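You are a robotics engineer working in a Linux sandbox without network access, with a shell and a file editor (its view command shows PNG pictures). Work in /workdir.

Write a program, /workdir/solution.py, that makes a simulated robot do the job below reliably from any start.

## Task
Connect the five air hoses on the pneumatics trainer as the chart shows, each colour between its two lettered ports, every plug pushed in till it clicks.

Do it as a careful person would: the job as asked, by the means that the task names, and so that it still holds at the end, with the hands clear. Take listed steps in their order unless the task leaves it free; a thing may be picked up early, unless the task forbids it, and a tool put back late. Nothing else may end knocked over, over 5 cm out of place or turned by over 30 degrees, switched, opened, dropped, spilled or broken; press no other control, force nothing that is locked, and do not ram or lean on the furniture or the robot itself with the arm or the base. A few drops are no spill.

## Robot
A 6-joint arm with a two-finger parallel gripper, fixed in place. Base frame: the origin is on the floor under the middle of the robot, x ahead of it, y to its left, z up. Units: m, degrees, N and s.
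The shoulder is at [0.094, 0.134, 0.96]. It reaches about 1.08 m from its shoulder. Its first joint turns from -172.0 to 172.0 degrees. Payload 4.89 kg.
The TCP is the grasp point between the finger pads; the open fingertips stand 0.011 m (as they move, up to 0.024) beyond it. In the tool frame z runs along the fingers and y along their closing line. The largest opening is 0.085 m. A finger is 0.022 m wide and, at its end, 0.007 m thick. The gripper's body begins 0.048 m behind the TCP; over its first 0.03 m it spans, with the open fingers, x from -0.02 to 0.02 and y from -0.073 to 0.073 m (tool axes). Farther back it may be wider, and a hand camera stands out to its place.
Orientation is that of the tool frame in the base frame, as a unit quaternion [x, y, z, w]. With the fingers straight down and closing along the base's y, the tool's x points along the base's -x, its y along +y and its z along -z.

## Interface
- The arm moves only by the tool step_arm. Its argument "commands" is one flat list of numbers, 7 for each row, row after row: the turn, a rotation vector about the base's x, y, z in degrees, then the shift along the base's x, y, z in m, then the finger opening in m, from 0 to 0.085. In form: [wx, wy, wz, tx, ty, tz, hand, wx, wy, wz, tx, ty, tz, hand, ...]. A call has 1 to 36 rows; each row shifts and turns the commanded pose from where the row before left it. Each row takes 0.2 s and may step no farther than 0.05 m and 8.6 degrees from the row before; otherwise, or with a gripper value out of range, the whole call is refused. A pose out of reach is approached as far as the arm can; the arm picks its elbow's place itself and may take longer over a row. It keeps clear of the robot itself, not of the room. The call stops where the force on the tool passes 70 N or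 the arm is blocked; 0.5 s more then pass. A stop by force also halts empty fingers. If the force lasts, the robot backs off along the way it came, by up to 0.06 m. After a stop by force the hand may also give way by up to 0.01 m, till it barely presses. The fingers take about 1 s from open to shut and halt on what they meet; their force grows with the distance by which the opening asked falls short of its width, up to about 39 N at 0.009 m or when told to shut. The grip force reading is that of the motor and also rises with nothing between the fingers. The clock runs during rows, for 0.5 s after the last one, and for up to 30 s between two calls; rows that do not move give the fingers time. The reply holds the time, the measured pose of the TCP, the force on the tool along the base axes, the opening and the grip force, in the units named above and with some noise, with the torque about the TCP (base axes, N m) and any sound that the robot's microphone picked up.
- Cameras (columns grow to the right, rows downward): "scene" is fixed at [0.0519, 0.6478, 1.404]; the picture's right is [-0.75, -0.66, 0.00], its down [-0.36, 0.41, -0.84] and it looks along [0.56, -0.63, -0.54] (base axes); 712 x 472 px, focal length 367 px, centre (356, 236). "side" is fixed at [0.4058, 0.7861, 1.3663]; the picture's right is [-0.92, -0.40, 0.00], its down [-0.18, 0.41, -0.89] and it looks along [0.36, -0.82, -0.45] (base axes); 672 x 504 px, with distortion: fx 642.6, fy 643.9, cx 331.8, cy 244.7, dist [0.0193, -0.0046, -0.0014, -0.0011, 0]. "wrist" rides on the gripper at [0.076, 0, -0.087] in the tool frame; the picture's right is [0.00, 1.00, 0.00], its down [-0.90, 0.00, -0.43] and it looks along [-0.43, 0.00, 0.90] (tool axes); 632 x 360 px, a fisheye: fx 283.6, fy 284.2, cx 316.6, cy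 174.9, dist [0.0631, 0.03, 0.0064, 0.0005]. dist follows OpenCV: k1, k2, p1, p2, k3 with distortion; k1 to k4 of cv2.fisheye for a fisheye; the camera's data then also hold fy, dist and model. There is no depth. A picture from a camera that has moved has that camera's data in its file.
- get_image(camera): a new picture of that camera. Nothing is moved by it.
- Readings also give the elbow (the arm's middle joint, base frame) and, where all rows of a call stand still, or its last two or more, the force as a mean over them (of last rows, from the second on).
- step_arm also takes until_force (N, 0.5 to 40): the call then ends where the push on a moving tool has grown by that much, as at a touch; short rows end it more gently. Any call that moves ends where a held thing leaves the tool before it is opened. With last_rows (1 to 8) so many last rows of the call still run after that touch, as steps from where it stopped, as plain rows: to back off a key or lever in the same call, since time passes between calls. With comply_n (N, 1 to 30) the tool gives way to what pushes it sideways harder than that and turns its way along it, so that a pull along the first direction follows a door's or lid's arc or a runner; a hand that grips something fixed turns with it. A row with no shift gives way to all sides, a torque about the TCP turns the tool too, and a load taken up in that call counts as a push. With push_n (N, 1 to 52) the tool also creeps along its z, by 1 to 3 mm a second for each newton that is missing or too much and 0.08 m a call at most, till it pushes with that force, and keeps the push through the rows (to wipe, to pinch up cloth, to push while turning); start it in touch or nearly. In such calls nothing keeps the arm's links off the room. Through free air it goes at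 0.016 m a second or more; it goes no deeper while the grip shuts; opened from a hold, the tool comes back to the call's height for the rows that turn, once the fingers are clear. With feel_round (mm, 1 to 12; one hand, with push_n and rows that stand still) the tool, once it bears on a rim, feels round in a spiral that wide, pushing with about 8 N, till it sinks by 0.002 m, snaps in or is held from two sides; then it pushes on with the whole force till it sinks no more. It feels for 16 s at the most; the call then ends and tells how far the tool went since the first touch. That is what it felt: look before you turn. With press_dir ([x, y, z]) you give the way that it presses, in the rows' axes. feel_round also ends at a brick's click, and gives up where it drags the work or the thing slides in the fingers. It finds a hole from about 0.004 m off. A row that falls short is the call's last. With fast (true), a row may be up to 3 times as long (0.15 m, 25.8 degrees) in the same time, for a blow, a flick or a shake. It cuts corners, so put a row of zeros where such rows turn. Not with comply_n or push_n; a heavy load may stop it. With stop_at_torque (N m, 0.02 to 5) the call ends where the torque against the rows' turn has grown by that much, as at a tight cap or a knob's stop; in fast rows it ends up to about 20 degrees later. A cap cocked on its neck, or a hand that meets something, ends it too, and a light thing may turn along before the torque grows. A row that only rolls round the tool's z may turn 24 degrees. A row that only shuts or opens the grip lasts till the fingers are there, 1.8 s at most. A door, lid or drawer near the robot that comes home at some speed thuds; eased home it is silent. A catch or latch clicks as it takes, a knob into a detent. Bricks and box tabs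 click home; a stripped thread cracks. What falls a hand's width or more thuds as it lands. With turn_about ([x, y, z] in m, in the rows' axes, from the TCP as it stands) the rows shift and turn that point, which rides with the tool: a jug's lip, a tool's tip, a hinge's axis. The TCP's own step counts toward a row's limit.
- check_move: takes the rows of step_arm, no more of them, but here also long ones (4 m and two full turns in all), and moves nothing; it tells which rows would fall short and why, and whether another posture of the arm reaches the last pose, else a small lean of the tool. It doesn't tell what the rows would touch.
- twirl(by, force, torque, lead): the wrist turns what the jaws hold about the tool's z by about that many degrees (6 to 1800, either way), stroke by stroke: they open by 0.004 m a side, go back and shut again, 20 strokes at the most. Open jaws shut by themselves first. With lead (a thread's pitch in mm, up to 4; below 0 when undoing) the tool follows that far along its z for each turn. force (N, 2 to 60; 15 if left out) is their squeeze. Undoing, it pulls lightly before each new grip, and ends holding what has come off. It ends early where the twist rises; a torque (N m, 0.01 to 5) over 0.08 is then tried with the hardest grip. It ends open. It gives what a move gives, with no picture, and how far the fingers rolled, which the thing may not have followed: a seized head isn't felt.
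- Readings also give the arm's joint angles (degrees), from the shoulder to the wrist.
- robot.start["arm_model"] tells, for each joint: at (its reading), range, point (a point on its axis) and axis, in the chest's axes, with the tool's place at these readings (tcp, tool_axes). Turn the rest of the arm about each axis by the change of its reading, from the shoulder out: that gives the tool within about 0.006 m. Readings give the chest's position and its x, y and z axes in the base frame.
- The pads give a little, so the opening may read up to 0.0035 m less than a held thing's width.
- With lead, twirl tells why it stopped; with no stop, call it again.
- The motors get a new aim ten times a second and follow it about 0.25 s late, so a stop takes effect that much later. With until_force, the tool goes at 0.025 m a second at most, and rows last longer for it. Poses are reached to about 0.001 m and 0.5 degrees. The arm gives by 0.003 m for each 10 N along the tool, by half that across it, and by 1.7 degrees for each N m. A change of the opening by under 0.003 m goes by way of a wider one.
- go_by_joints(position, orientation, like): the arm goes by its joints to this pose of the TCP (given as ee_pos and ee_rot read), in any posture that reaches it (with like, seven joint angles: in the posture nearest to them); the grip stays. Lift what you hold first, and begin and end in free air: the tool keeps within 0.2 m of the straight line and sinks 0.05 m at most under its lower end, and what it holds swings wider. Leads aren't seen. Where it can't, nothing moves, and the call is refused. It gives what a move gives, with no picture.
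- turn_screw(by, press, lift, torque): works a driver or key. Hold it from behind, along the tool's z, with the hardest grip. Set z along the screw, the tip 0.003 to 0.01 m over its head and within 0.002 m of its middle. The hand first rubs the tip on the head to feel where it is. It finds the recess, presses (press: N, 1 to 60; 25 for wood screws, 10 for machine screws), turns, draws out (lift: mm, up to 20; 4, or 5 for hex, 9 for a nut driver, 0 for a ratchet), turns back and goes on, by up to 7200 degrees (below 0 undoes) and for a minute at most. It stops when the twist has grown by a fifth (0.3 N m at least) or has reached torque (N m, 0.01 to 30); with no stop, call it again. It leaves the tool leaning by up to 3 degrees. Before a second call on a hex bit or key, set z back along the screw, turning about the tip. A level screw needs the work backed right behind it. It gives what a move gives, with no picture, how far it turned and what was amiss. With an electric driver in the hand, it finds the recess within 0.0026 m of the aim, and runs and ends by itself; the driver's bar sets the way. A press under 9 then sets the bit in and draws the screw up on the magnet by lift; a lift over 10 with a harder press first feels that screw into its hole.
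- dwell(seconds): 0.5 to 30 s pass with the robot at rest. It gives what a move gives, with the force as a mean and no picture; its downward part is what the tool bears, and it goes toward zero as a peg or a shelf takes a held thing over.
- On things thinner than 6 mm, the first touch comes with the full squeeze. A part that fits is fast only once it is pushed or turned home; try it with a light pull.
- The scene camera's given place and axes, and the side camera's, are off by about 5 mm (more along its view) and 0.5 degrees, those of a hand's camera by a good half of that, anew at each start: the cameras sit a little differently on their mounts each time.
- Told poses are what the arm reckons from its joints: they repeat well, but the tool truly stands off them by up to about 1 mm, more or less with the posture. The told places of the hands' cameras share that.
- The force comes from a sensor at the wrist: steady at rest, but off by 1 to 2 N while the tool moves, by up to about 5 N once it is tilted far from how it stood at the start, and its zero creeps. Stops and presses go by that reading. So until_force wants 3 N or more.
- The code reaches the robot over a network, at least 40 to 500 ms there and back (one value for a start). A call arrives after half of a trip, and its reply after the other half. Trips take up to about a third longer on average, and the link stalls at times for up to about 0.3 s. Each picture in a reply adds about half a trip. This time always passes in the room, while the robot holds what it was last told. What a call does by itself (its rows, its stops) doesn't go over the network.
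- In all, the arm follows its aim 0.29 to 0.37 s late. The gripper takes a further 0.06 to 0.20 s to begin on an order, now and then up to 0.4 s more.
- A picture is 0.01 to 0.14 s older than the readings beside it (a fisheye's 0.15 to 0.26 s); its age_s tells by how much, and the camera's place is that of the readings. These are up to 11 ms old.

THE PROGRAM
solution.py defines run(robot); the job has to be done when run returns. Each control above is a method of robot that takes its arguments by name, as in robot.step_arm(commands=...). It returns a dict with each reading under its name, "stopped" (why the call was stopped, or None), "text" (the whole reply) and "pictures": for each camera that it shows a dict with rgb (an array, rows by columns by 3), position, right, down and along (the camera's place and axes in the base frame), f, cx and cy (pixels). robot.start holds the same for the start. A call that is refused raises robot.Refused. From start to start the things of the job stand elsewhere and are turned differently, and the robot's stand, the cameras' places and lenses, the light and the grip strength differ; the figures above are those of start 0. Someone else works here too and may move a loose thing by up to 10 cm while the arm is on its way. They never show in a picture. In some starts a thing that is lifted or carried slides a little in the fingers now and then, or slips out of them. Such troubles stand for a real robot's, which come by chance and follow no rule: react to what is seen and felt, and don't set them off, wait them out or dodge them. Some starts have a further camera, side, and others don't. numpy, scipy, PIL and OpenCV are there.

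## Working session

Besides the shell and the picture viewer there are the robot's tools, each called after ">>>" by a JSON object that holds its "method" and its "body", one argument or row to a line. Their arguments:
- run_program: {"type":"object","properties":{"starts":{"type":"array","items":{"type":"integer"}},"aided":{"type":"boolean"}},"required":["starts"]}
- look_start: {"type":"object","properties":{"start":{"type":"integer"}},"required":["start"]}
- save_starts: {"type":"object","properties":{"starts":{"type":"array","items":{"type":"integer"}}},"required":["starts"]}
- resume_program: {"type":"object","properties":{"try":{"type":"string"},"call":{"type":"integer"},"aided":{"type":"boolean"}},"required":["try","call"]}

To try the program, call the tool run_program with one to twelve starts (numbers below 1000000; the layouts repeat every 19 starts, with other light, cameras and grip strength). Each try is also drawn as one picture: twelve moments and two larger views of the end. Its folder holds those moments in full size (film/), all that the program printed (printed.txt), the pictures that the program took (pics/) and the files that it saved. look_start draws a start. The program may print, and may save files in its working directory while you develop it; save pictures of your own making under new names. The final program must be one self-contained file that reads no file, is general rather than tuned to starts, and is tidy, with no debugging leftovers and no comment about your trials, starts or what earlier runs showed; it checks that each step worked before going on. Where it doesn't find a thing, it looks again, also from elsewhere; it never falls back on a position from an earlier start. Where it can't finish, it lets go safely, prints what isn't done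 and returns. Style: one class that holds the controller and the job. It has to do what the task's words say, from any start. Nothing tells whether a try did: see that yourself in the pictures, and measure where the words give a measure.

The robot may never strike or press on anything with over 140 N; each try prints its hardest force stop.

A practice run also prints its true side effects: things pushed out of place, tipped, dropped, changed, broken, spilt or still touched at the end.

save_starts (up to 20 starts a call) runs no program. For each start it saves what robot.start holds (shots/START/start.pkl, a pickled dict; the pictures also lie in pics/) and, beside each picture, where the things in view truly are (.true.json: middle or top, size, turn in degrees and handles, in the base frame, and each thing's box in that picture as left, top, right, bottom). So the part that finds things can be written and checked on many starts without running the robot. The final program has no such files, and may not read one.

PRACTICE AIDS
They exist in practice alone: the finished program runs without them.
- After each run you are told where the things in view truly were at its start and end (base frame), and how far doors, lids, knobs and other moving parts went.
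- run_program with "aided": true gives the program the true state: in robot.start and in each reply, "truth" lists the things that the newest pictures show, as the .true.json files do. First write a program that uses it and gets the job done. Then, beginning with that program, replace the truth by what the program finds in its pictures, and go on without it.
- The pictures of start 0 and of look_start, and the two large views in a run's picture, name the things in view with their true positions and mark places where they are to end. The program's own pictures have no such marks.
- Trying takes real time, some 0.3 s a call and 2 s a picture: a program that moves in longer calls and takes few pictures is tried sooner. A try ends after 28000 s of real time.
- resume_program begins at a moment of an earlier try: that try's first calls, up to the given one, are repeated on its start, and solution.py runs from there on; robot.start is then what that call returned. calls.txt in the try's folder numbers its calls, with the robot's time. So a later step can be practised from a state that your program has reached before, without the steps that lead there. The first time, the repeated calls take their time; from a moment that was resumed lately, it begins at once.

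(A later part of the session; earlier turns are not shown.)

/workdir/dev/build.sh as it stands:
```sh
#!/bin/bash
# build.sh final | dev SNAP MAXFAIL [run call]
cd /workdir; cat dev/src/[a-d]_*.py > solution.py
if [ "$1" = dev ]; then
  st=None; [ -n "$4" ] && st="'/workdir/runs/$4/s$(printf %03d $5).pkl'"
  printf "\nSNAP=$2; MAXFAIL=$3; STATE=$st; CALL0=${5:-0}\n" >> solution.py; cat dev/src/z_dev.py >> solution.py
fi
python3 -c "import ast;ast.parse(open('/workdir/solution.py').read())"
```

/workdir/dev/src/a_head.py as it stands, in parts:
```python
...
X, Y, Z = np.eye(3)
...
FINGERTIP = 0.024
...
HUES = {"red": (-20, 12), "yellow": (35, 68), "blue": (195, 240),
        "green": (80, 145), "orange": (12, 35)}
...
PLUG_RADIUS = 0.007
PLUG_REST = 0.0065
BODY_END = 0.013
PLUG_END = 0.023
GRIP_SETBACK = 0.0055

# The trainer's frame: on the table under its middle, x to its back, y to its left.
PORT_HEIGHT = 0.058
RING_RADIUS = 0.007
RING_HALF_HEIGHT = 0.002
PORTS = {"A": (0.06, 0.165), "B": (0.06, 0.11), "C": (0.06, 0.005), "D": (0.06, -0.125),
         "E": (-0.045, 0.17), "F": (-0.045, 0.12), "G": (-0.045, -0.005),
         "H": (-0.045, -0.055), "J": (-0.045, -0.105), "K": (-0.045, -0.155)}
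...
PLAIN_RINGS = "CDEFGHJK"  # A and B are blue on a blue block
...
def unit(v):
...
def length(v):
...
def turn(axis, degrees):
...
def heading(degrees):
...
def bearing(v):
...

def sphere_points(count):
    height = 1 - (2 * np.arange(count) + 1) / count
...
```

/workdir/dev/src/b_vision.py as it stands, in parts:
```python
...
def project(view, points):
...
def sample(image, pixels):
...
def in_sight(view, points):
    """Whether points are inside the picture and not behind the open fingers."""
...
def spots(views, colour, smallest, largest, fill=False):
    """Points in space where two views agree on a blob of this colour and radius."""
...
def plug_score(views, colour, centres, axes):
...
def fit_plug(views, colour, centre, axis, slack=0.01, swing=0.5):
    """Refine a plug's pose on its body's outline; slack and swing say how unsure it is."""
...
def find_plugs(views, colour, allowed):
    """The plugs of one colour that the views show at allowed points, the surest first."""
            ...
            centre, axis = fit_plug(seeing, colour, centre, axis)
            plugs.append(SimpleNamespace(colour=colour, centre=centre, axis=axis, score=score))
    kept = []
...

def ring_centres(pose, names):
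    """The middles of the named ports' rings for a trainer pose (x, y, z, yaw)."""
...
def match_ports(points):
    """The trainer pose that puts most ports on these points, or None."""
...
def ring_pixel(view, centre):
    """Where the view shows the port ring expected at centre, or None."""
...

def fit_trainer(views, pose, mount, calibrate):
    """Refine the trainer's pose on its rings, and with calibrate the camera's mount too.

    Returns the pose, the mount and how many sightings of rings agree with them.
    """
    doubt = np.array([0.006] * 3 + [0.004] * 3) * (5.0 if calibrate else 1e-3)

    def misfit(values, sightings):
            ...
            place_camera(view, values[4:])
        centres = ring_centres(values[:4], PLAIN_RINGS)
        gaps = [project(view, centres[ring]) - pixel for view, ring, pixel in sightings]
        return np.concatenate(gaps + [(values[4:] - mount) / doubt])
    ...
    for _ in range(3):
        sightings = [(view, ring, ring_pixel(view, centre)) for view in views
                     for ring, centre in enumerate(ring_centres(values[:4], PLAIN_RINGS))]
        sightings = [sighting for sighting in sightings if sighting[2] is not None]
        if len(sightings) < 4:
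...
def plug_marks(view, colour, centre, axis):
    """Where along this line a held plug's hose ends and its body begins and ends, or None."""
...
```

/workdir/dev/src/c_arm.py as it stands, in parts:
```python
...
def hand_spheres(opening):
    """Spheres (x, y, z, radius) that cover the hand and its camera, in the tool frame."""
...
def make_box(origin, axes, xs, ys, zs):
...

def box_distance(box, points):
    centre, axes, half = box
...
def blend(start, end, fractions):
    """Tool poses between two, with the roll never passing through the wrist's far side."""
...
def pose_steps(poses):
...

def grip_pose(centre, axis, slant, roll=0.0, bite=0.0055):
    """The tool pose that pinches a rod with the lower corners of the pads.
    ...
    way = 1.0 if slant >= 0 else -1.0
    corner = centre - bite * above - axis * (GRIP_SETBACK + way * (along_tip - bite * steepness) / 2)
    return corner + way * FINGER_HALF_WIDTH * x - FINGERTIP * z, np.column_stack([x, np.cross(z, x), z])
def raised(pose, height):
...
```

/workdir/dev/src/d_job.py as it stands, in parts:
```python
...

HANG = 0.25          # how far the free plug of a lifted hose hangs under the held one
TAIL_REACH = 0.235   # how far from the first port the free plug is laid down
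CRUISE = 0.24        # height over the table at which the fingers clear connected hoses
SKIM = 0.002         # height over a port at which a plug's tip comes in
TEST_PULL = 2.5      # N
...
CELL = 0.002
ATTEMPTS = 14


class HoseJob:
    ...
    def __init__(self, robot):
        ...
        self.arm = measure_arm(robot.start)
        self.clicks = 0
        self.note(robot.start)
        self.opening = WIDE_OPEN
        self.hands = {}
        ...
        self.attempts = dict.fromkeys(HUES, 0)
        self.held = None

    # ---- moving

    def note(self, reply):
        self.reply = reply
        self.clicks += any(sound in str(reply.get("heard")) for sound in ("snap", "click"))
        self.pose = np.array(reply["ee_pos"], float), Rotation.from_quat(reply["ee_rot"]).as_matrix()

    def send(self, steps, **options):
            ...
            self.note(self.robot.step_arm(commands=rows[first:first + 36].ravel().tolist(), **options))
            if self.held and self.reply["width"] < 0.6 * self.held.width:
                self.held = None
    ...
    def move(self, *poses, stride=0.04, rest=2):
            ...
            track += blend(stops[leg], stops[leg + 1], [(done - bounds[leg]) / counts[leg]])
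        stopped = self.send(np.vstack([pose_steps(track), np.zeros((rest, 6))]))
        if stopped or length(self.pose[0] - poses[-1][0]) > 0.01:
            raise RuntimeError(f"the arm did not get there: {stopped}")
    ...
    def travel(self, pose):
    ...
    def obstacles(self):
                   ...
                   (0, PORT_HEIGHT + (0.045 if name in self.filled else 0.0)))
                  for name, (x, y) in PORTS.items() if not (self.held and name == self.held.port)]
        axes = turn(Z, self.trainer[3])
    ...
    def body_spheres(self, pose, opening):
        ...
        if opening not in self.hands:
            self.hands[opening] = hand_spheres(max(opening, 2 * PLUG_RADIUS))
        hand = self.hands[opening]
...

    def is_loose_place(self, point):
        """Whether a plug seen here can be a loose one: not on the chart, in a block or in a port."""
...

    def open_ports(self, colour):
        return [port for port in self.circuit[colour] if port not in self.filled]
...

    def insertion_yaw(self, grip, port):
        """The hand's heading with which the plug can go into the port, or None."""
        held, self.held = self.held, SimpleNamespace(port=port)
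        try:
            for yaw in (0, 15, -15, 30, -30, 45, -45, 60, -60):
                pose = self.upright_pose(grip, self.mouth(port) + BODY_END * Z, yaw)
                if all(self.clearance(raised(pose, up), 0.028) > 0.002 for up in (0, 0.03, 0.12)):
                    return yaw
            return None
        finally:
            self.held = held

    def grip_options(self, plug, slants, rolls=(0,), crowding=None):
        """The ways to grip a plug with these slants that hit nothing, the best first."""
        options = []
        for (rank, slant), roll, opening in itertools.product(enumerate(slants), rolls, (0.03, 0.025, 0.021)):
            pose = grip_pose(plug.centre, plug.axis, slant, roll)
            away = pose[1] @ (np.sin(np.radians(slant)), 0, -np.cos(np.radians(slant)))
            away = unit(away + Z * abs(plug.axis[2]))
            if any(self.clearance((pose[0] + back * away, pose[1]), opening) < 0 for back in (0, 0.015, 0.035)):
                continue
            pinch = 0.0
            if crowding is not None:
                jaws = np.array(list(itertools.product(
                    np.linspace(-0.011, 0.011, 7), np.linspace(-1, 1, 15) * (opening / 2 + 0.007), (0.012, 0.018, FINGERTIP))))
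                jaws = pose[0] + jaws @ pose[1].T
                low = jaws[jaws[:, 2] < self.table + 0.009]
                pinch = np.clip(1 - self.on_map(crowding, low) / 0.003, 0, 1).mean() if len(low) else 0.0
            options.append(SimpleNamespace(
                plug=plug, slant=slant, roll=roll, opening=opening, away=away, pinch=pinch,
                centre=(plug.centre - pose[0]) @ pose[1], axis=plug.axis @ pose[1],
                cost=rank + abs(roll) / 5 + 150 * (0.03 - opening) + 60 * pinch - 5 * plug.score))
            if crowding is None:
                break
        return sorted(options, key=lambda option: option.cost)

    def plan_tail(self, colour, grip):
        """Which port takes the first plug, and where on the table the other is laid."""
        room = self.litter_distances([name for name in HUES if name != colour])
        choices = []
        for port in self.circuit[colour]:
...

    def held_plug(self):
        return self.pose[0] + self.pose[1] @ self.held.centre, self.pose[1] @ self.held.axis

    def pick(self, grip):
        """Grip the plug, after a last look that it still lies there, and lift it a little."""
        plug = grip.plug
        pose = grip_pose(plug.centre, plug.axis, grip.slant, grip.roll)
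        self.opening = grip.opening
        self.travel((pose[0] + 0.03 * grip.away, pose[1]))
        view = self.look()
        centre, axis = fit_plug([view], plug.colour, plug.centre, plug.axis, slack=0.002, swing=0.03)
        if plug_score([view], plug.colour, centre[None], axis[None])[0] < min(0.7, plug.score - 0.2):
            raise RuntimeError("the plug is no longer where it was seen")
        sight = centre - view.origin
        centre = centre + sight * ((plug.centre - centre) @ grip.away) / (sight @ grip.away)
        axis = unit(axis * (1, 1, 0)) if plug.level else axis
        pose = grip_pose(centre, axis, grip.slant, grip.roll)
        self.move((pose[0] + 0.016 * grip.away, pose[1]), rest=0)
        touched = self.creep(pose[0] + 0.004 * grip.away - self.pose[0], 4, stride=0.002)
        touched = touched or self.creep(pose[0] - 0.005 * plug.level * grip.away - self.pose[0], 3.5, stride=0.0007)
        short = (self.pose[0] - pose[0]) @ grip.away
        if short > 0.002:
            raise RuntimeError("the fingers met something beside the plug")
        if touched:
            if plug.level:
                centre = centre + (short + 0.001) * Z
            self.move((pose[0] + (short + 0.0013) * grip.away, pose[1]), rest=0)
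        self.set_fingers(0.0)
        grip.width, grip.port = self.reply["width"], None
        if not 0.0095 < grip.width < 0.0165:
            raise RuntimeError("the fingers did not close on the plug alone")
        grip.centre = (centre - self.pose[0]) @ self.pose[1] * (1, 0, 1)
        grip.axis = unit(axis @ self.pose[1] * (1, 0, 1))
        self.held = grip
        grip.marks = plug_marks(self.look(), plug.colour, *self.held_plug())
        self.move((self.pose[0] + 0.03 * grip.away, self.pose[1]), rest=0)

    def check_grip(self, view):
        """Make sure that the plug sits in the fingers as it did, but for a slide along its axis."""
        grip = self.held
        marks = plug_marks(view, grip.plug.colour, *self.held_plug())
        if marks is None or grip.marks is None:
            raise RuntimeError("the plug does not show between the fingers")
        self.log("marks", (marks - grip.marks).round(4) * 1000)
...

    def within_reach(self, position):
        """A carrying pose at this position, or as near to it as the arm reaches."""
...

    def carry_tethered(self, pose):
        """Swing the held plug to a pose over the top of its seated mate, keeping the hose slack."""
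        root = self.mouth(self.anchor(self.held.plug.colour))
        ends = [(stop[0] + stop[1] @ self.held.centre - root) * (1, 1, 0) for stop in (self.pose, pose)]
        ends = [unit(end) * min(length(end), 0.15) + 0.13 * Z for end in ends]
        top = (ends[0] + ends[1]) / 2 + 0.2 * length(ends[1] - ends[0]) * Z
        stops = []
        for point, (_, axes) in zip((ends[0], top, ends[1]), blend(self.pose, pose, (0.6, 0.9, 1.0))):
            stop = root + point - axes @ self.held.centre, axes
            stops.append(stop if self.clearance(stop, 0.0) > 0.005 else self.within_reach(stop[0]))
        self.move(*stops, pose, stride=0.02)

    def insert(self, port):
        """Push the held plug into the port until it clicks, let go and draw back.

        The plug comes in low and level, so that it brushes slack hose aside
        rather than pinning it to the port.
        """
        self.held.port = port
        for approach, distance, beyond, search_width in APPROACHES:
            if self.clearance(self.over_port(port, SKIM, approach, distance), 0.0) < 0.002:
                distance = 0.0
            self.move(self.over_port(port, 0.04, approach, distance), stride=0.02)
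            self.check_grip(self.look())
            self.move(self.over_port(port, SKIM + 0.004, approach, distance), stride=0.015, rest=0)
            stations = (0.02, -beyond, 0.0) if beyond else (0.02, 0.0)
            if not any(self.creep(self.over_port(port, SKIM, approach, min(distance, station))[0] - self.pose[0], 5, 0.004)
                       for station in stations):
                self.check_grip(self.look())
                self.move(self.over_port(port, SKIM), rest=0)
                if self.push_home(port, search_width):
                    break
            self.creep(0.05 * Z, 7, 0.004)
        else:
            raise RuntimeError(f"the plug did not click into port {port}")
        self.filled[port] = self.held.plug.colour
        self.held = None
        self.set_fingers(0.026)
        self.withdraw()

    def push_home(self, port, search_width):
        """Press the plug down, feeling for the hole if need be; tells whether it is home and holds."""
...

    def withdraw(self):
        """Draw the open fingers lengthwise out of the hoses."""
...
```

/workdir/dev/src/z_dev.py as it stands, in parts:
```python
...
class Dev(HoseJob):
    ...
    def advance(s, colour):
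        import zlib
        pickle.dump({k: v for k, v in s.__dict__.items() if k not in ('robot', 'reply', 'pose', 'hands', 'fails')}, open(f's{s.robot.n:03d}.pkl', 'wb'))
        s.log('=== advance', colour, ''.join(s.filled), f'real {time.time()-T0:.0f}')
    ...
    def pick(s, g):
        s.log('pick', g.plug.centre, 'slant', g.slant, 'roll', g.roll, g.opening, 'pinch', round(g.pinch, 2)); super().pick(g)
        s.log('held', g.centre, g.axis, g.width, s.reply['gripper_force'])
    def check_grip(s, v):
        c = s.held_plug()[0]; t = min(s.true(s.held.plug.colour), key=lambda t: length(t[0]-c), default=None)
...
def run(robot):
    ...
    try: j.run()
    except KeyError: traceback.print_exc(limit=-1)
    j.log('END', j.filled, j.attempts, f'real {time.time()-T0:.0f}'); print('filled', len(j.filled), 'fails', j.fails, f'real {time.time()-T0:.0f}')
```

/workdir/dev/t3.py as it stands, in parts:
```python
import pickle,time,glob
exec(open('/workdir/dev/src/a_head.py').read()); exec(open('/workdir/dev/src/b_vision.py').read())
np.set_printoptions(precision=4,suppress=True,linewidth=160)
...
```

```bash
cd /workdir && python3 - <<'E'
p='dev/src/d_job.py'; s=open(p).read()
def cut(a,b): return s[s.index(a):s.index(b)]
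s=s.replace(cut("HANG = 0.25","CRUISE ="),'''HANG = 0.25          # how far the free plug of a lifted hose hangs under the held one
TETHER = 0.205       # how far apart the plugs are when a hose is drawn out but not pulled
''')
s=s.replace('''        self.held = None

    # ---- moving''','''        self.missed = []
        self.sighted = []
        self.views = []
        self.held = None

    # ---- moving''')
s=s.replace('''        self.clicks += any(sound in str(reply.get("heard")) for sound in ("snap", "click"))
''','''        self.clicks += any(sound in str(reply.get("heard")) for sound in ("snap", "click"))
        self.in_doubt |= "pop" in str(reply.get("heard"))
''').replace("        self.clicks = 0\n","        self.clicks = 0\n        self.in_doubt = False\n")
s=s.replace('''        stopped = self.send(np.vstack([pose_steps(track), np.zeros((rest, 6))]))
''','''        guard = {"until_force": 7} if self.held and self.held.may_snag else {}
        stopped = self.send(np.vstack([pose_steps(track), np.zeros((rest, 6))]), **guard)
''')
# looking
s=s.replace(cut("    def is_loose_place","    def open_ports"),'''    def inspect(self):
        """See afresh where the trainer stands and which plugs are in their ports."""
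        views = []
        for eye in ((-0.2, -0.1, 0.24), (-0.2, 0.1, 0.24), (-0.12, 0.0, 0.3), (-0.16, 0.2, 0.32), (-0.16, -0.2, 0.32)):
            views.append(self.look_from(self.on_trainer(*eye), self.on_trainer(0.03, 0, PORT_HEIGHT), self.trainer[3]))
            if len(views) < 3:
                continue
            points = np.vstack([spots(views, "blue", 0.004, 0.011, fill=True)]
                               + [spots(views, colour, 0.0045, 0.017) - SEAT * Z for colour in set(self.filled.values())])
            pose = match_ports(points[np.abs(points[:, 2] - self.table - PORT_HEIGHT) < 0.009])
            pose = self.trainer if pose is None else np.array([*pose[:2], self.table, pose[3]])
            pose, _, agreeing = fit_trainer(views, pose, self.mount, calibrate=False, filled=self.filled)
            self.log("inspect", pose - self.trainer, agreeing)
            if agreeing >= 11:
                break
        else:
            raise RuntimeError("the trainer was not found again")
        if length(ring_centres(pose, PORTS) - ring_centres(self.trainer, PORTS)).max() > 0.0015:
            self.trainer = np.array([*pose[:2], self.table, pose[3]])
        for port, colour in list(self.filled.items()):
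            seat = self.mouth(port) + BODY_END * Z
            scores = [plug_score([view], colour, seat[None], -Z[None])[0] for view in views if in_sight(view, seat)]
            self.log("seat", port, np.round(scores, 2))
            if scores and np.median(scores) < 0.3:
                print(f"the {colour} plug has come out of port {port}")
                del self.filled[port]
        self.in_doubt = False

    def confirm_trainer(self, views):
        """Make sure that these views show blue where the ports are thought to be."""
        rings = ring_centres(self.trainer, PORTS)
        shown = []
        for view in views:
            near = rings + RING_RADIUS * unit((view.origin - rings) * (1, 1, 0))
            blue = cv2.dilate(view.mask["blue"], np.ones((5, 5), np.uint8))
            shown += list(sample(blue, project(view, near))[in_sight(view, near) & (length(near - view.origin) < 0.35)] > 0.5)
        if len(shown) >= 4 and np.mean(shown) < 0.7: self.log("confirm", np.mean(shown), len(shown))
        if len(shown) >= 4 and np.mean(shown) < 0.35:
            self.in_doubt = True
            raise RuntimeError("the trainer is not where it was")

    def is_loose_place(self, point):
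        """Whether a plug seen here can be a loose one: not on the chart, in a block or in a port."""
        x, y, z = self.from_trainer(point)
        if not (-0.3 < x < 0.3 and abs(y) < 0.8 and -0.002 < z < 0.16):
            return False
        if any(length(point - self.mouth(port) - BODY_END * Z) < 0.012 for port in self.filled):
            return False
        return min(box_distance(box, point) for box in self.obstacles()) > 0.002

    def scan(self, target, across, height=0.23):
        """Look at a place from both sides and note the loose plugs there."""
        across = unit(across * (1, 1, 0))
        middle = np.append(target[:2], self.table + height) - 0.03 * X
        eyes = sorted((middle + 0.1 * across, middle - 0.1 * across), key=lambda eye: length(eye - self.pose[0]))
        self.take_in([self.look_from(eye, target) for eye in eyes])

    def scan_further(self, target):
        """Add a view from a third side to the last scan."""
        first, second = (view.origin for view in self.views[:2])
        middle, aside = (first + second) / 2, unit(np.cross(second - first, Z))
        eye = middle - 0.13 * aside * np.sign(aside @ (middle - self.arm.base))
        self.take_in(self.views + [self.look_from(eye, target)])

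    def take_in(self, views):
        self.views = views
        self.update_map(views)
        self.sighted = [plug for colour in HUES if self.open_ports(colour)
                        for plug in find_plugs(views, colour, self.is_loose_place)]
        for plug in self.sighted[::-1]:
            if plug.score > 0.9 or (plug.score > 0.75 and plug.colour not in self.whereabouts):
                self.whereabouts[plug.colour] = plug.centre, plug.axis

    def locate(self, colour):
        """The loose plugs of a hose: sought where they were last known, then all over."""
        places = [self.on_trainer(x, y) for x in (0.0, -0.14) for y in (0.34, -0.34, 0.12, -0.12, 0.56, -0.56)]
        traces = self.litter_distances([colour])
        places.sort(key=lambda place: self.on_map(traces, place)[0] > 0.08)
        for place in [None] + places:
            if place is not None:
                self.scan(place, Y, height=0.3)
            for _ in range(2):
                if colour in self.whereabouts:
                    plugs = self.examine(colour, *self.whereabouts.pop(colour))
                    if plugs:
                        return plugs
        raise RuntimeError("its plugs were not found")

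    def examine(self, colour, centre, axis):
        """The plugs of this colour near a point, measured from close by."""
        def near():
            return [plug for plug in self.sighted if plug.colour == colour and length(plug.centre - centre) < 0.11]

        self.scan(centre, np.cross(axis + 0.01 * X, Z))
        baseline = self.views[1].origin - self.views[0].origin
        if not near() or any(length(np.cross(baseline, plug.axis)) < 0.11 or plug.score < 0.95 for plug in near()):
            self.scan_further(centre)
        least = max([0.72] + [plug.score - 0.2 for plug in near()])
        return [self.settled(plug) for plug in near() if plug.score > least][:len(self.open_ports(colour))]

    def ground(self, point):
        """The height of the table or the board under a point."""
        x, y, _ = self.from_trainer(point)
        return self.table + BOARD[2] * (abs(x) < BOARD[0] and abs(y) < BOARD[1])

    def settled(self, plug):
        """The plug, put exactly level on the ground if it looks to lie so."""
        resting = self.ground(plug.centre) + PLUG_REST
        plug.level = abs(plug.centre[2] - resting) < 0.0025 and abs(plug.axis[2]) < 0.07
        if plug.level:
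            plug.centre[2], plug.axis = resting, unit(plug.axis * (1, 1, 0))
        plug.centre[2] = max(plug.centre[2], resting)
        return plug

    # ---- planning

''')
s=s.replace(cut("    def insertion_yaw","    def held_plug"),'''    def insertion_yaw(self, grip, port):
        """The hand's heading for this port that fits and keeps it farthest from seated hoses, or None."""
        def crowding(yaw):
            spine = PORTS[port] - np.outer(np.linspace(0.03, 0.16, 8), heading(yaw)[:2])
            cost = 0.5 * (yaw / 60) ** 2
            for other, colour in self.filled.items():
                weight, scale = (3, 0.09) if colour == grip.rod.colour else (1, 0.06)
                cost += weight * np.exp(-(length(spine - PORTS[other]).min() / scale) ** 2)
            return cost

        for yaw in sorted(range(-60, 61, 15), key=crowding):
            pose = self.upright_pose(grip, self.mouth(port) + BODY_END * Z, yaw)
            if all(self.clearance(raised(pose, up), 0.026) > 0.002 for up in (0, 0.03, 0.1)):
                return yaw
        return None

    def grip_options(self, rod, slants, rolls=(0,), setbacks=(GRIP_SETBACK,), litter=None):
        """The ways to grip a plug or a piece of hose that hit nothing, the best first."""
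        others = [plug_box(plug) for plug in self.sighted if litter is not None and plug is not rod and plug.score > 0.8]
        openings = (0.02, 0.015, 0.01) if rod.lead else (0.03, 0.025, 0.021)
        bite = min(0.0055, rod.centre[2] - self.ground(rod.centre))
        options = []
        for (rank, slant), roll, setback, opening in itertools.product(enumerate(slants), rolls, setbacks, openings):
            style = slant, roll, setback, bite
            pose = grip_pose(rod.centre, rod.axis, *style)
            away = unit(pose[1] @ (np.sin(np.radians(slant)), 0, -np.cos(np.radians(slant))) + Z * abs(rod.axis[2]))
            if any(self.clearance((pose[0] + back * away, pose[1]), opening, others) < 0 for back in (0, 0.015, 0.035)):
                continue
            pinch = 0.0
            if litter is not None:
                jaws = np.array(list(itertools.product(
                    np.linspace(-0.011, 0.011, 7), np.linspace(-1, 1, 15) * (opening / 2 + 0.007), (0.012, 0.018, FINGERTIP))))
                jaws = pose[0] + jaws @ pose[1].T
                low = jaws[jaws[:, 2] < self.table + 0.009]
                pinch = np.clip(1 - self.on_map(litter, low) / 0.003, 0, 1).mean() if len(low) else 0.0
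            misses = sum(1 + (other.style[:3] == style[:3]) for other in self.missed
                         if length(other.rod.centre - rod.centre) < 0.007 and abs(other.style[0] - slant) <= 15)
            options.append(SimpleNamespace(
                rod=rod, style=style, opening=opening, away=away, pinch=pinch, misses=misses,
                centre=(rod.centre - pose[0]) @ pose[1], axis=rod.axis @ pose[1],
                cost=(rank + abs(roll) / 5 + 150 * (openings[0] - opening) + 60 * pinch + 4 * misses
                      - 5 * rod.score + 200 * abs(setback - setbacks[0]) + (8 + 60 * rod.lead) * bool(rod.lead))))
            if litter is None:
                break
        return sorted(options, key=lambda option: option.cost)

    def first_port(self, colour):
        """The port to fill first: one from which the free end reaches the table, at the back if may be."""
        return max(self.circuit[colour], key=lambda port: abs(PORTS[port][1]) + 0.5 * PORTS[port][0])

    def plan_tail(self, colour, port):
        """Where on the table to lay the free plug while the other goes into this port."""
        room = self.litter_distances([name for name in HUES if name != colour])
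        choices = []
        for angle in range(-30, 31, 5):
            axis = heading(self.trainer[3] + np.sign(PORTS[port][1]) * (90 - angle))
            tails = [make_rod(colour, self.mouth(port) + (PLUG_REST - PORT_HEIGHT) * Z + reach * axis, axis)
                     for reach in (TETHER, TETHER - 0.025)]
            x = self.from_trainer(tails[0].centre)[0]
            free = np.minimum(self.on_map(room, tails[0].centre + np.outer(np.linspace(-0.04, 0.03, 8), axis)), 0.035)
            cost = (abs(angle) / 40 + 10 * abs(x) + 10 * (x < -0.07) - 100 * free.mean()
                    + 2 * sum(not self.grip_options(tail, (45,)) for tail in tails))
            choices.append((cost, tails[0]))
        return min(choices, key=lambda choice: choice[0])[1]

    def plan_rest(self, grip):
        """A free place to lay the held plug so that it can be gripped for a port from there."""
        rod, colour = grip.rod, grip.rod.colour
        room = self.litter_distances([name for name in HUES if name != colour])
        own = self.litter_distances([colour, "other"])
        anchor = self.anchor(colour)
        source = self.mouth(anchor) if anchor else rod.centre - 0.13 * rod.axis
        choices = []
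        for x, y, side in itertools.product(np.arange(-0.075, 0.08, 0.015), np.arange(0.23, 0.58, 0.02), (-1, 1)):
            centre = self.on_trainer(x, side * y, PLUG_REST)
            pull = (centre - source) * (1, 1, 0)
            if anchor and not 0.15 < length(pull) < TETHER + 0.04:
                continue
            for bend in range(-60, 61, 15):
                axis = heading(bearing(pull) + bend)
                body = centre + np.outer((-0.015, 0, 0.02), axis)
                cost = ((bend / 40) ** 2 + 12 * length(centre - self.pose[0]) * (not anchor) + 60 * max(0.29 - y, 0)
                        + 30 * max(0.17 - length(pull), 0) - 120 * min(self.on_map(room, body).min(), 0.035)
                        - 60 * min(self.on_map(own, body).min(), 0.03))
                choices.append((cost, make_rod(colour, centre, axis)))
        rests = [rest for _, rest in sorted(choices, key=lambda choice: choice[0])]
        for angles, slant in (((-20, 20), 40), ((0,), 30), ((), 0)):
            for rest in rests:
                turned = (make_rod(colour, rest.centre, turn(Z, angle) @ rest.axis) for angle in angles)
                if (all(self.grip_options(other, (slant,)) for other in turned)
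                        and self.grip_options(rest, (np.clip(grip.style[0], -30, 45),))):
                    return rest
        raise RuntimeError("no free place to lay it")

    # ---- handling a plug

''')
s=s.replace(cut("    def pick(self","    def within_reach"),'''    def pick(self, grip):
        """Grip a plug or its hose, after a last look that it still lies there, and lift it a little."""
        rod = grip.rod
        centre, axis = rod.centre, rod.axis
        pose = grip_pose(centre, axis, *grip.style)
        self.opening = grip.opening
        self.missed.append(grip)
        self.travel((pose[0] + 0.03 * grip.away, pose[1]))
        if not rod.lead:
            view = self.look()
            centre, axis = fit_plug([view], rod.colour, centre, axis, slack=0.002, swing=0.03)
            if plug_score([view], rod.colour, centre[None], axis[None])[0] < min(0.7, rod.score - 0.25):
                raise RuntimeError("the plug is no longer where it was seen")
            sight = centre - view.origin
            centre = centre + sight * ((rod.centre - centre) @ grip.away) / (sight @ grip.away)
            axis = unit(axis * (1, 1, 0)) if rod.level else axis
            pose = grip_pose(centre, axis, *grip.style)
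        touched = self.creep(pose[0] + 0.004 * grip.away - self.pose[0], 4, stride=0.003)
        touched = touched or self.creep(pose[0] - 0.005 * rod.level * grip.away - self.pose[0], 3.5, stride=0.0007)
        short = (self.pose[0] - pose[0]) @ grip.away
        if short > 0.002:
            raise RuntimeError("the fingers met something beside the plug")
        if touched:
            centre = centre + (short + 0.001) * rod.level * Z
            self.move((pose[0] + (short + 0.0013) * grip.away, pose[1]), rest=0)
        self.set_fingers(0.0)
        grip.width = self.reply["width"]
        if not (0.0008 < grip.width < 0.0075 if rod.lead else 0.0095 < grip.width < 0.0165):
            raise RuntimeError("the fingers did not close on it alone")
        grip.centre = (centre - self.pose[0]) @ self.pose[1] * (1, 0, 1)
        grip.axis = unit(axis @ self.pose[1] * (1, 0, 1))
        grip.may_snag, grip.slid = self.ground(centre) > self.table, 0.0
        self.held = self.missed.pop()
        self.move((self.pose[0] + 0.03 * grip.away, self.pose[1]), rest=0)

    def check_grip(self, view):
        """Make sure that the plug sits in the fingers as it did, but for a small slide along its axis."""
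        grip = self.held
        marks = plug_marks(view, grip.rod.colour, *self.held_plug())
        if marks is None:
            raise RuntimeError("the plug does not show between the fingers")
        shifts = marks - MARKS
        self.log("marks", shifts.round(4) * 1000)
        grip.centre = grip.centre + np.median(shifts) * grip.axis
        grip.slid += np.median(shifts)
        if not -0.003 < grip.slid < 0.006:
            raise RuntimeError("the plug has slid in the fingers")

    def lay_tail(self, port):
        """Lift the whole hose, set its free plug down beside the trainer and pay it out toward the port."""
        colour = self.held.rod.colour
        tail = self.plan_tail(colour, port)
        self.log("tail", port, self.from_trainer(tail.centre))
        top = self.table + HANG + 0.08
        start = self.pose[0]
        landing = np.append((tail.centre + 0.035 * tail.axis)[:2], top)
        stops = [np.append(start[:2], top), landing - 0.05 * heading(0.7 * bearing(landing))]
        sides = self.from_trainer(np.array(stops))[:, 1]
        if sides[0] * sides[1] < 0 or abs(sides[0]) < 0.22:
            height = HANG + (CRUISE - 0.02 if self.filled else 0.14)
            stops[1:1] = [self.on_trainer(-0.05, side, height) for side in np.clip(sides, -0.33, 0.33)]
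        poses = [self.within_reach(stop) for stop in stops]
        self.move(self.within_reach(start + 0.08 * Z), *poses, stride=0.025, rest=6)
        self.held.may_snag = False
        hanging = self.hanging_plug(colour)
        shift = (landing - hanging) * (1, 1, 0)
        touchdown = self.pose[0] + shift + (self.table + PLUG_END - hanging[2]) * Z
        self.move(self.within_reach(self.pose[0] + shift), self.within_reach(touchdown - 0.005 * Z), stride=0.015, rest=0)
        self.whereabouts[colour] = tail.centre, tail.axis
        end = self.over_port(port, HOVER, *APPROACHES[0][:2])
        parts = np.linspace(0, 1, 9)[1:]
        drop = self.pose[0][2] - end[0][2]
        sagging = [raised(pose, drop * (part - np.interp(part, (0, 0.125, 0.6, 1), (0, 0.15, 0.88, 1))))
                   for pose, part in zip(blend(self.pose, end, parts), parts)]
        self.move(*map(self.lifted_clear, sagging[:-1]), end, stride=0.015, rest=0)

    def lifted_clear(self, pose):
        """The pose, raised as far as it takes to keep the hand off what is under it."""
        heights = np.arange(0, 0.12, 0.005)
        return raised(pose, next((up for up in heights if self.clearance(raised(pose, up), self.opening) > 0.008), 0))

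''')
s=s.replace(cut("    def carry_tethered","    def push_home"),'''    def carry_tethered(self, pose):
        """Swing the held plug round the front of its seated mate to a pose.

        The hose stays drawn out and ahead of the fingers, so it cannot loop round the hand.
        """
        grip = self.held
        root = self.mouth(self.anchor(grip.rod.colour)) + BODY_END * Z
        ends = [self.from_trainer(stop[0] + stop[1] @ grip.centre) - self.from_trainer(root) for stop in (self.pose, pose)]
        tether, room_in_front = TETHER - 0.8 * grip.rod.lead, self.from_trainer(root)[0] + 0.12
        parts = np.linspace(0, 1, 7)
        stops = []
        for part, (_, axes) in zip(parts, blend(self.pose, pose, 0.55 + 0.45 * parts)):
            way = heading(np.interp(part, (0, 1), [bearing(end) % 360 for end in ends]))
            radius = min(np.interp(part, (0, 1), [length(end[:2]) for end in ends]), 0.9 * tether,
                         room_in_front / max(-way[0], 0.01))
            height = max(np.sqrt(tether ** 2 - radius ** 2), grip.rod.lead + 0.04)
            stop = root + turn(Z, self.trainer[3]) @ way * radius + height * Z - axes @ grip.centre, axes
            stops.append(stop if self.clearance(stop, 0.0) > 0.005 else self.within_reach(stop[0]))
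        self.move(*stops, pose, stride=0.02, rest=0)

    def insert(self, port):
        """Push the held plug into the port until it clicks, let go and draw back.

        The plug comes in low and level, so that it brushes slack hose aside
        rather than pinning it to the port.
        """
        self.held.may_snag = False
        for approach, distance, beyond, search_width in APPROACHES:
            if self.clearance(self.over_port(port, SKIM, approach, distance), 0.0) < 0.002:
                distance = 0.0
            self.move(self.over_port(port, HOVER, approach, distance), stride=0.015)
            self.confirm_trainer([self.look()])
            stations = (0.015, -beyond, 0.0) if beyond else (0.015, 0.0)
            if not any(self.creep(self.over_port(port, SKIM, approach, min(distance, station))[0] - self.pose[0], 5, 0.004)
                       for station in stations):
                self.check_grip(self.look())
                self.move(self.over_port(port, SKIM), rest=0)
                if self.push_home(port, search_width):
                    break
            self.creep(0.03 * Z, 7, 0.004)
        else:
            self.in_doubt = True
            raise RuntimeError(f"the plug did not click into port {port}")
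        self.filled[port] = self.held.rod.colour
        self.let_go()
        self.withdraw()

''')
s=s[:s.index("    def withdraw")]+'''    def let_go(self):
        self.held = None
        self.set_fingers(0.026)

    def withdraw(self):
        """Feel the open hand's way out of the hoses, trying other ways where one holds it back."""
        start, axes = self.pose
        back, across = -axes[:, 2], unit(axes[:, 1] * (1, 1, 0))
        unloaded = np.array(self.reply["wrist_force"])
        for side, up, out in ((0, 0, 0.07), (0.07, 0.04, 0.07), (-0.07, 0.04, 0.07), (0, 0.04, 0),
                              (0.12, 0.02, 0.03), (-0.12, 0.02, 0.03)):
            way = start + np.cumsum([0.03 * back, side * across + up * Z, out * back], axis=0)
            way = [*(way if up else way[2:]), way[2] + max(self.table + CRUISE - way[2][2], 0) * (Z + 0.2 * back * (1, 1, 0))]
            trail = [(start + 0.03 * back, axes)]
            for point in way:
                if self.creep(point - self.pose[0], 3.5, 0.005) or length(self.reply["wrist_force"] - unloaded) > 3:
                    break
                trail.append((point, axes))
            else:
                return
            self.log("caught", side, up, self.reply["wrist_force"] - unloaded)
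            self.move(*trail[::-1], stride=0.01)
        self.caught = True
        raise RuntimeError("a hose holds the hand")

    def rise(self):
        """Lift the hand to where it is clear of the hoses."""
        height = self.table + CRUISE - self.pose[0][2]
        if height > 0.01 and self.filled and self.ground(self.pose[0]) > self.table:
            self.withdraw()
        elif height > CRUISE - 0.08:
            self.move(raised(self.pose, 0.035), stride=0.02, rest=0)

    def lay_down(self):
        """Lay the held plug on a free place, drawing its hose behind it, and let go."""
        grip = self.held
        colour, lead = grip.rod.colour, grip.rod.lead
        rest = self.plan_rest(grip)
        self.log("rest", self.from_trainer(rest.centre), rest.axis)
        pose = grip_pose(rest.centre + lead * (0.4 * Z - 0.7 * rest.axis), rest.axis, np.clip(grip.style[0], -30, 45))
        run_up = self.lifted_clear((pose[0] + (0.7 * lead - 0.03) * rest.axis + (0.035 + 0.6 * lead) * Z, pose[1]))
        run_up = run_up if self.clearance(run_up, self.opening) > 0.005 else raised(pose, 0.035)
        direct = not grip.may_snag and self.route_is_free([self.pose, run_up], mind_hoses=True)
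        if self.anchor(colour) and (self.ground(self.pose[0]) > self.table or not direct):
            self.carry_tethered(run_up)
        else:
            if grip.may_snag:
                self.move(self.within_reach(np.append(self.pose[0][:2], self.table + CRUISE + lead)))
            self.travel(run_up)
        self.move(self.lifted_clear(raised(pose, 0.018)), stride=0.015, rest=0)
        self.creep(-0.017 * Z, 4, stride=0.002)
        self.whereabouts[colour] = rest.centre, rest.axis
        self.let_go()
        self.move(raised(self.pose, 0.033), rest=0)

    # ---- the job

    def advance(self, colour):
        """Put one plug of this hose into its port, or lay it so that this can be done next."""
        plugs = self.locate(colour)
        self.confirm_trainer(self.views)
        litter = self.litter_distances([name for name in HUES if name != colour])
        port = self.open_ports(colour)[0] if self.anchor(colour) else self.first_port(colour)
        grips = [grip for plug in plugs for grip in self.grip_options(plug, (45, 40, 35, 30), litter=litter)]
        for grip in sorted(grips, key=lambda grip: grip.cost):
            if not grip.misses and self.insertion_yaw(grip, port) is not None:
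                self.pick(grip)
                if self.anchor(colour):
                    self.carry_tethered(self.over_port(port, HOVER, *APPROACHES[0][:2]))
                else:
                    self.lay_tail(port)
                return self.insert(port)
        self.pick(self.any_grip(plugs, litter))
        self.lay_down()

    def any_grip(self, plugs, litter):
        """The best grip for moving one of these plugs to a better place, if need be by its hose."""
        grips = [grip for plug in plugs for grip in self.grip_options(
            plug, (0, 15, -15, 30, -30, 45, 60, 75), setbacks=(0.003, -0.008, 0.014), litter=litter)]
        if all(grip.misses for grip in grips):
            if len(self.views) < 3:
                sighted = self.sighted
                self.scan_further(plugs[0].centre)
                self.sighted = sighted
            rods = plugs + [rod for plug in plugs for rod in trace_hose(self.views, plug)]
            grips += [grip for rod in rods for grip in self.grip_options(
                rod, (0, 25, -25, 50, 75), rolls=(0, 20, -20), setbacks=(0.0,), litter=litter)]
        if not grips:
            raise RuntimeError("its plugs cannot be gripped")
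        return min(grips, key=lambda grip: grip.cost)

    def recover(self):
        """After a failed step: put down what is held and get the hand clear."""
        try:
            if self.held:
                self.lay_down()
        except (RuntimeError, self.robot.Refused):
            self.set_down_here()
        if self.opening < 0.01:
            self.let_go()
        self.rise()

    def set_down_here(self):
        if self.held:
            self.held = None
            self.creep(min(self.table + 0.03 - self.pose[0][2], 0) * Z, 4, stride=0.004)
            self.let_go()

    def next_colour(self):
        """The hose to work on: the inner ones first, but one that keeps failing waits its turn."""
        waiting = [colour for colour in ORDER if self.open_ports(colour) and self.attempts[colour] < ATTEMPTS]
        return min(waiting, key=lambda colour: self.attempts[colour] // 8, default=None)

    def connect_all(self):
        self.survey()
        while colour := self.next_colour():
            self.attempts[colour] += 1
            try:
                self.advance(colour)
            except (RuntimeError, self.robot.Refused) as trouble:
                if self.caught:
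                    raise
                print(f"{colour} hose: {trouble}; trying again")
                self.recover()
            if self.in_doubt or not self.next_colour():
                self.inspect()

    def run(self):
        try:
            self.connect_all()
        except (RuntimeError, self.robot.Refused) as trouble:
            print(f"Stopped: {trouble}")
            self.set_down_here()
        missing = [port for port in PORTS if port not in self.filled]
        print(f"Not done: no plug in {', '.join(missing)}" if missing else "All five hoses are connected.")


def run(robot):
    HoseJob(robot).run()
'''
s=s.replace("        self.in_doubt = False\n        self.note","        self.in_doubt = False\n        self.caught = False\n        self.note")
s=s.replace("for name, (x, y) in PORTS.items() if not (self.held and name == self.held.port)]","for name, (x, y) in PORTS.items()]")
s=s.replace("SKIM = 0.002 ","HOVER = 0.012        # height over the ports at which a plug's tip waits\nSKIM = 0.002 ")
s=s.replace("ATTEMPTS = 14\n",'ATTEMPTS = 16\nORDER = ("green", "blue", "orange", "yellow", "red")\n')
s=s.replace("self.reply[\"width\"] < 0.6 * self.held.width","self.reply[\"width\"] < 0.5 * self.held.width")
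s=s.replace("hand_spheres(max(opening, 2 * PLUG_RADIUS))","hand_spheres(opening or 2 * PLUG_RADIUS)")
open(p,'w').write(s)

p='dev/src/a_head.py'; s=open(p).read()
s=s.replace("GRIP_SETBACK = 0.0055\n","GRIP_SETBACK = 0.0055\nMARKS = np.array([-0.0232, -0.013, 0.0142])  # where its hose and its body seem to end\n")
s=s.replace("PORT_HEIGHT = 0.058\n","BOARD = (0.111, 0.211, 0.012)\nPORT_HEIGHT = 0.058\n").replace("RING_HALF_HEIGHT = 0.002\n","RING_HALF_HEIGHT = 0.002\nSEAT = RING_HALF_HEIGHT + BODY_END + 0.0005  # from a ring's middle to that of the plug in it\n")
s=s.replace('''def sphere_points''','''def make_rod(colour, centre, axis, score=1.0, lead=0.0):
    """A plug, or with lead a piece of hose that far behind its plug; axis points to the tip."""
    return SimpleNamespace(colour=colour, centre=centre, axis=axis, score=score, lead=lead, level=False)


def sphere_points''')
open(p,'w').write(s)

p='dev/src/b_vision.py'; s=open(p).read()
s=s.replace("SimpleNamespace(colour=colour, centre=centre, axis=axis, score=score)","make_rod(colour, centre, axis, score)")
s=s.replace('''def ring_centres''','''def trace_hose(views, plug):
    """Pieces of the hose behind a plug, as far as the views agree on its course."""
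    images = [cv2.GaussianBlur(view.mask[plug.colour], (0, 0), 1.3) for view in views]
    directions, step = sphere_points(500), 0.007
    paths = plug.centre - np.outer((PLUG_END - step, PLUG_END), plug.axis)[None]
    scores, shown = np.zeros(1), np.ones((1, 2))
    for _ in range(11):
        straightness = unit(paths[:, -1] - paths[:, -2]) @ directions.T
        parent, choice = np.nonzero(straightness > 0.8)
        ends = paths[parent, -1] + step * directions[choice]
        seen = np.mean([sample(image, project(view, ends)) for view, image in zip(views, images)], axis=0)
        scores = scores[parent] + seen + 2 * straightness[parent, choice]
        best = np.argsort(-scores)[:60]
        paths = np.concatenate([paths[parent], ends[:, None]], axis=1)[best]
        scores, shown = scores[best], np.column_stack([shown[parent], seen])[best]
    path = paths[0]
    return [make_rod(plug.colour, path[k], unit(path[k - 1] - path[k + 1]), lead=PLUG_END + (k - 1) * step)
            for k in range(3, len(path) - 1, 2) if shown[0, k - 1:k + 2].mean() > 0.55]


def ring_centres''')
s=s.replace('''def fit_trainer(views, pose, mount, calibrate):
    """Refine the trainer's pose on its rings, and with calibrate the camera's mount too.

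    Returns the pose, the mount and how many sightings of rings agree with them.
    """
''','''def seated_pixel(view, colour, centre):
    """Where the view shows the upright plug expected at centre, or None."""
    if not in_sight(view, centre):
        return None
    centre, axis = fit_plug([view], colour, centre, -Z, slack=0.005, swing=0.03)
    return project(view, centre) if plug_score([view], colour, centre[None], axis[None])[0] > 0.7 else None


def fit_trainer(views, pose, mount, calibrate, filled=()):
    """Refine the trainer's pose on its rings and seated plugs, and with calibrate the camera's mount too.

    Returns the pose, the mount and how many sightings agree with them.
    """
    names = [name for name in PORTS if name in PLAIN_RINGS or name in filled]

    def landmarks(values):
        return ring_centres(values[:4], names) + np.outer([name in filled for name in names], SEAT * Z)

''')
s=s.replace("        centres = ring_centres(values[:4], PLAIN_RINGS)\n","        centres = landmarks(values)\n")
s=s.replace('''        sightings = [(view, ring, ring_pixel(view, centre)) for view in views
                     for ring, centre in enumerate(ring_centres(values[:4], PLAIN_RINGS))]
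''','''        sightings = [(view, ring, seated_pixel(view, filled[name], centre) if name in filled else ring_pixel(view, centre))
                     for view in views for ring, (name, centre) in enumerate(zip(names, landmarks(values)))]
''')
open(p,'w').write(s)

p='dev/src/c_arm.py'; s=open(p).read()
s=s.replace("def grip_pose(centre, axis, slant, roll=0.0, bite=0.0055):","def grip_pose(centre, axis, slant, roll=0.0, setback=GRIP_SETBACK, bite=0.0055):").replace("axis * (GRIP_SETBACK + way","axis * (setback + way")
s=s.replace('''def box_distance''','''def plug_box(plug):
    return make_box(plug.centre, np.column_stack([plug.axis, *np.linalg.svd(plug.axis[None])[2][1:]]),
                    (-0.019, 0.017), (-PLUG_RADIUS, PLUG_RADIUS), (-PLUG_RADIUS, PLUG_RADIUS))


def box_distance''')
open(p,'w').write(s)

p='dev/src/z_dev.py'; s=open(p).read()
s=s.replace(".plug.colour",".rod.colour").replace("g.plug.centre, 'slant', g.slant, 'roll', g.roll,","g.rod.centre, np.round(g.style,4), 'lead', g.rod.lead,")
s=s.replace("'hands', 'fails')","'hands', 'fails', 'views')")
s=s.replace("        s.log('held', g.centre, g.axis, g.width, s.reply['gripper_force'])\n","        s.log('held', g.centre, g.width, s.reply['gripper_force'])\n")
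s=s.replace("traceback.print_exc(limit=-1)","print('gave up')")
open(p,'w').write(s)
E
sed -i 's/CRUISE = 0.24 /CRUISE = 0.24 /' dev/src/d_job.py; dev/build.sh dev 1 4; python3 -m pyflakes solution.py 2>/dev/null; grep -n "\.plug\b\|TAIL_REACH\|\.slant" solution.py
```

```text
(no output)
```

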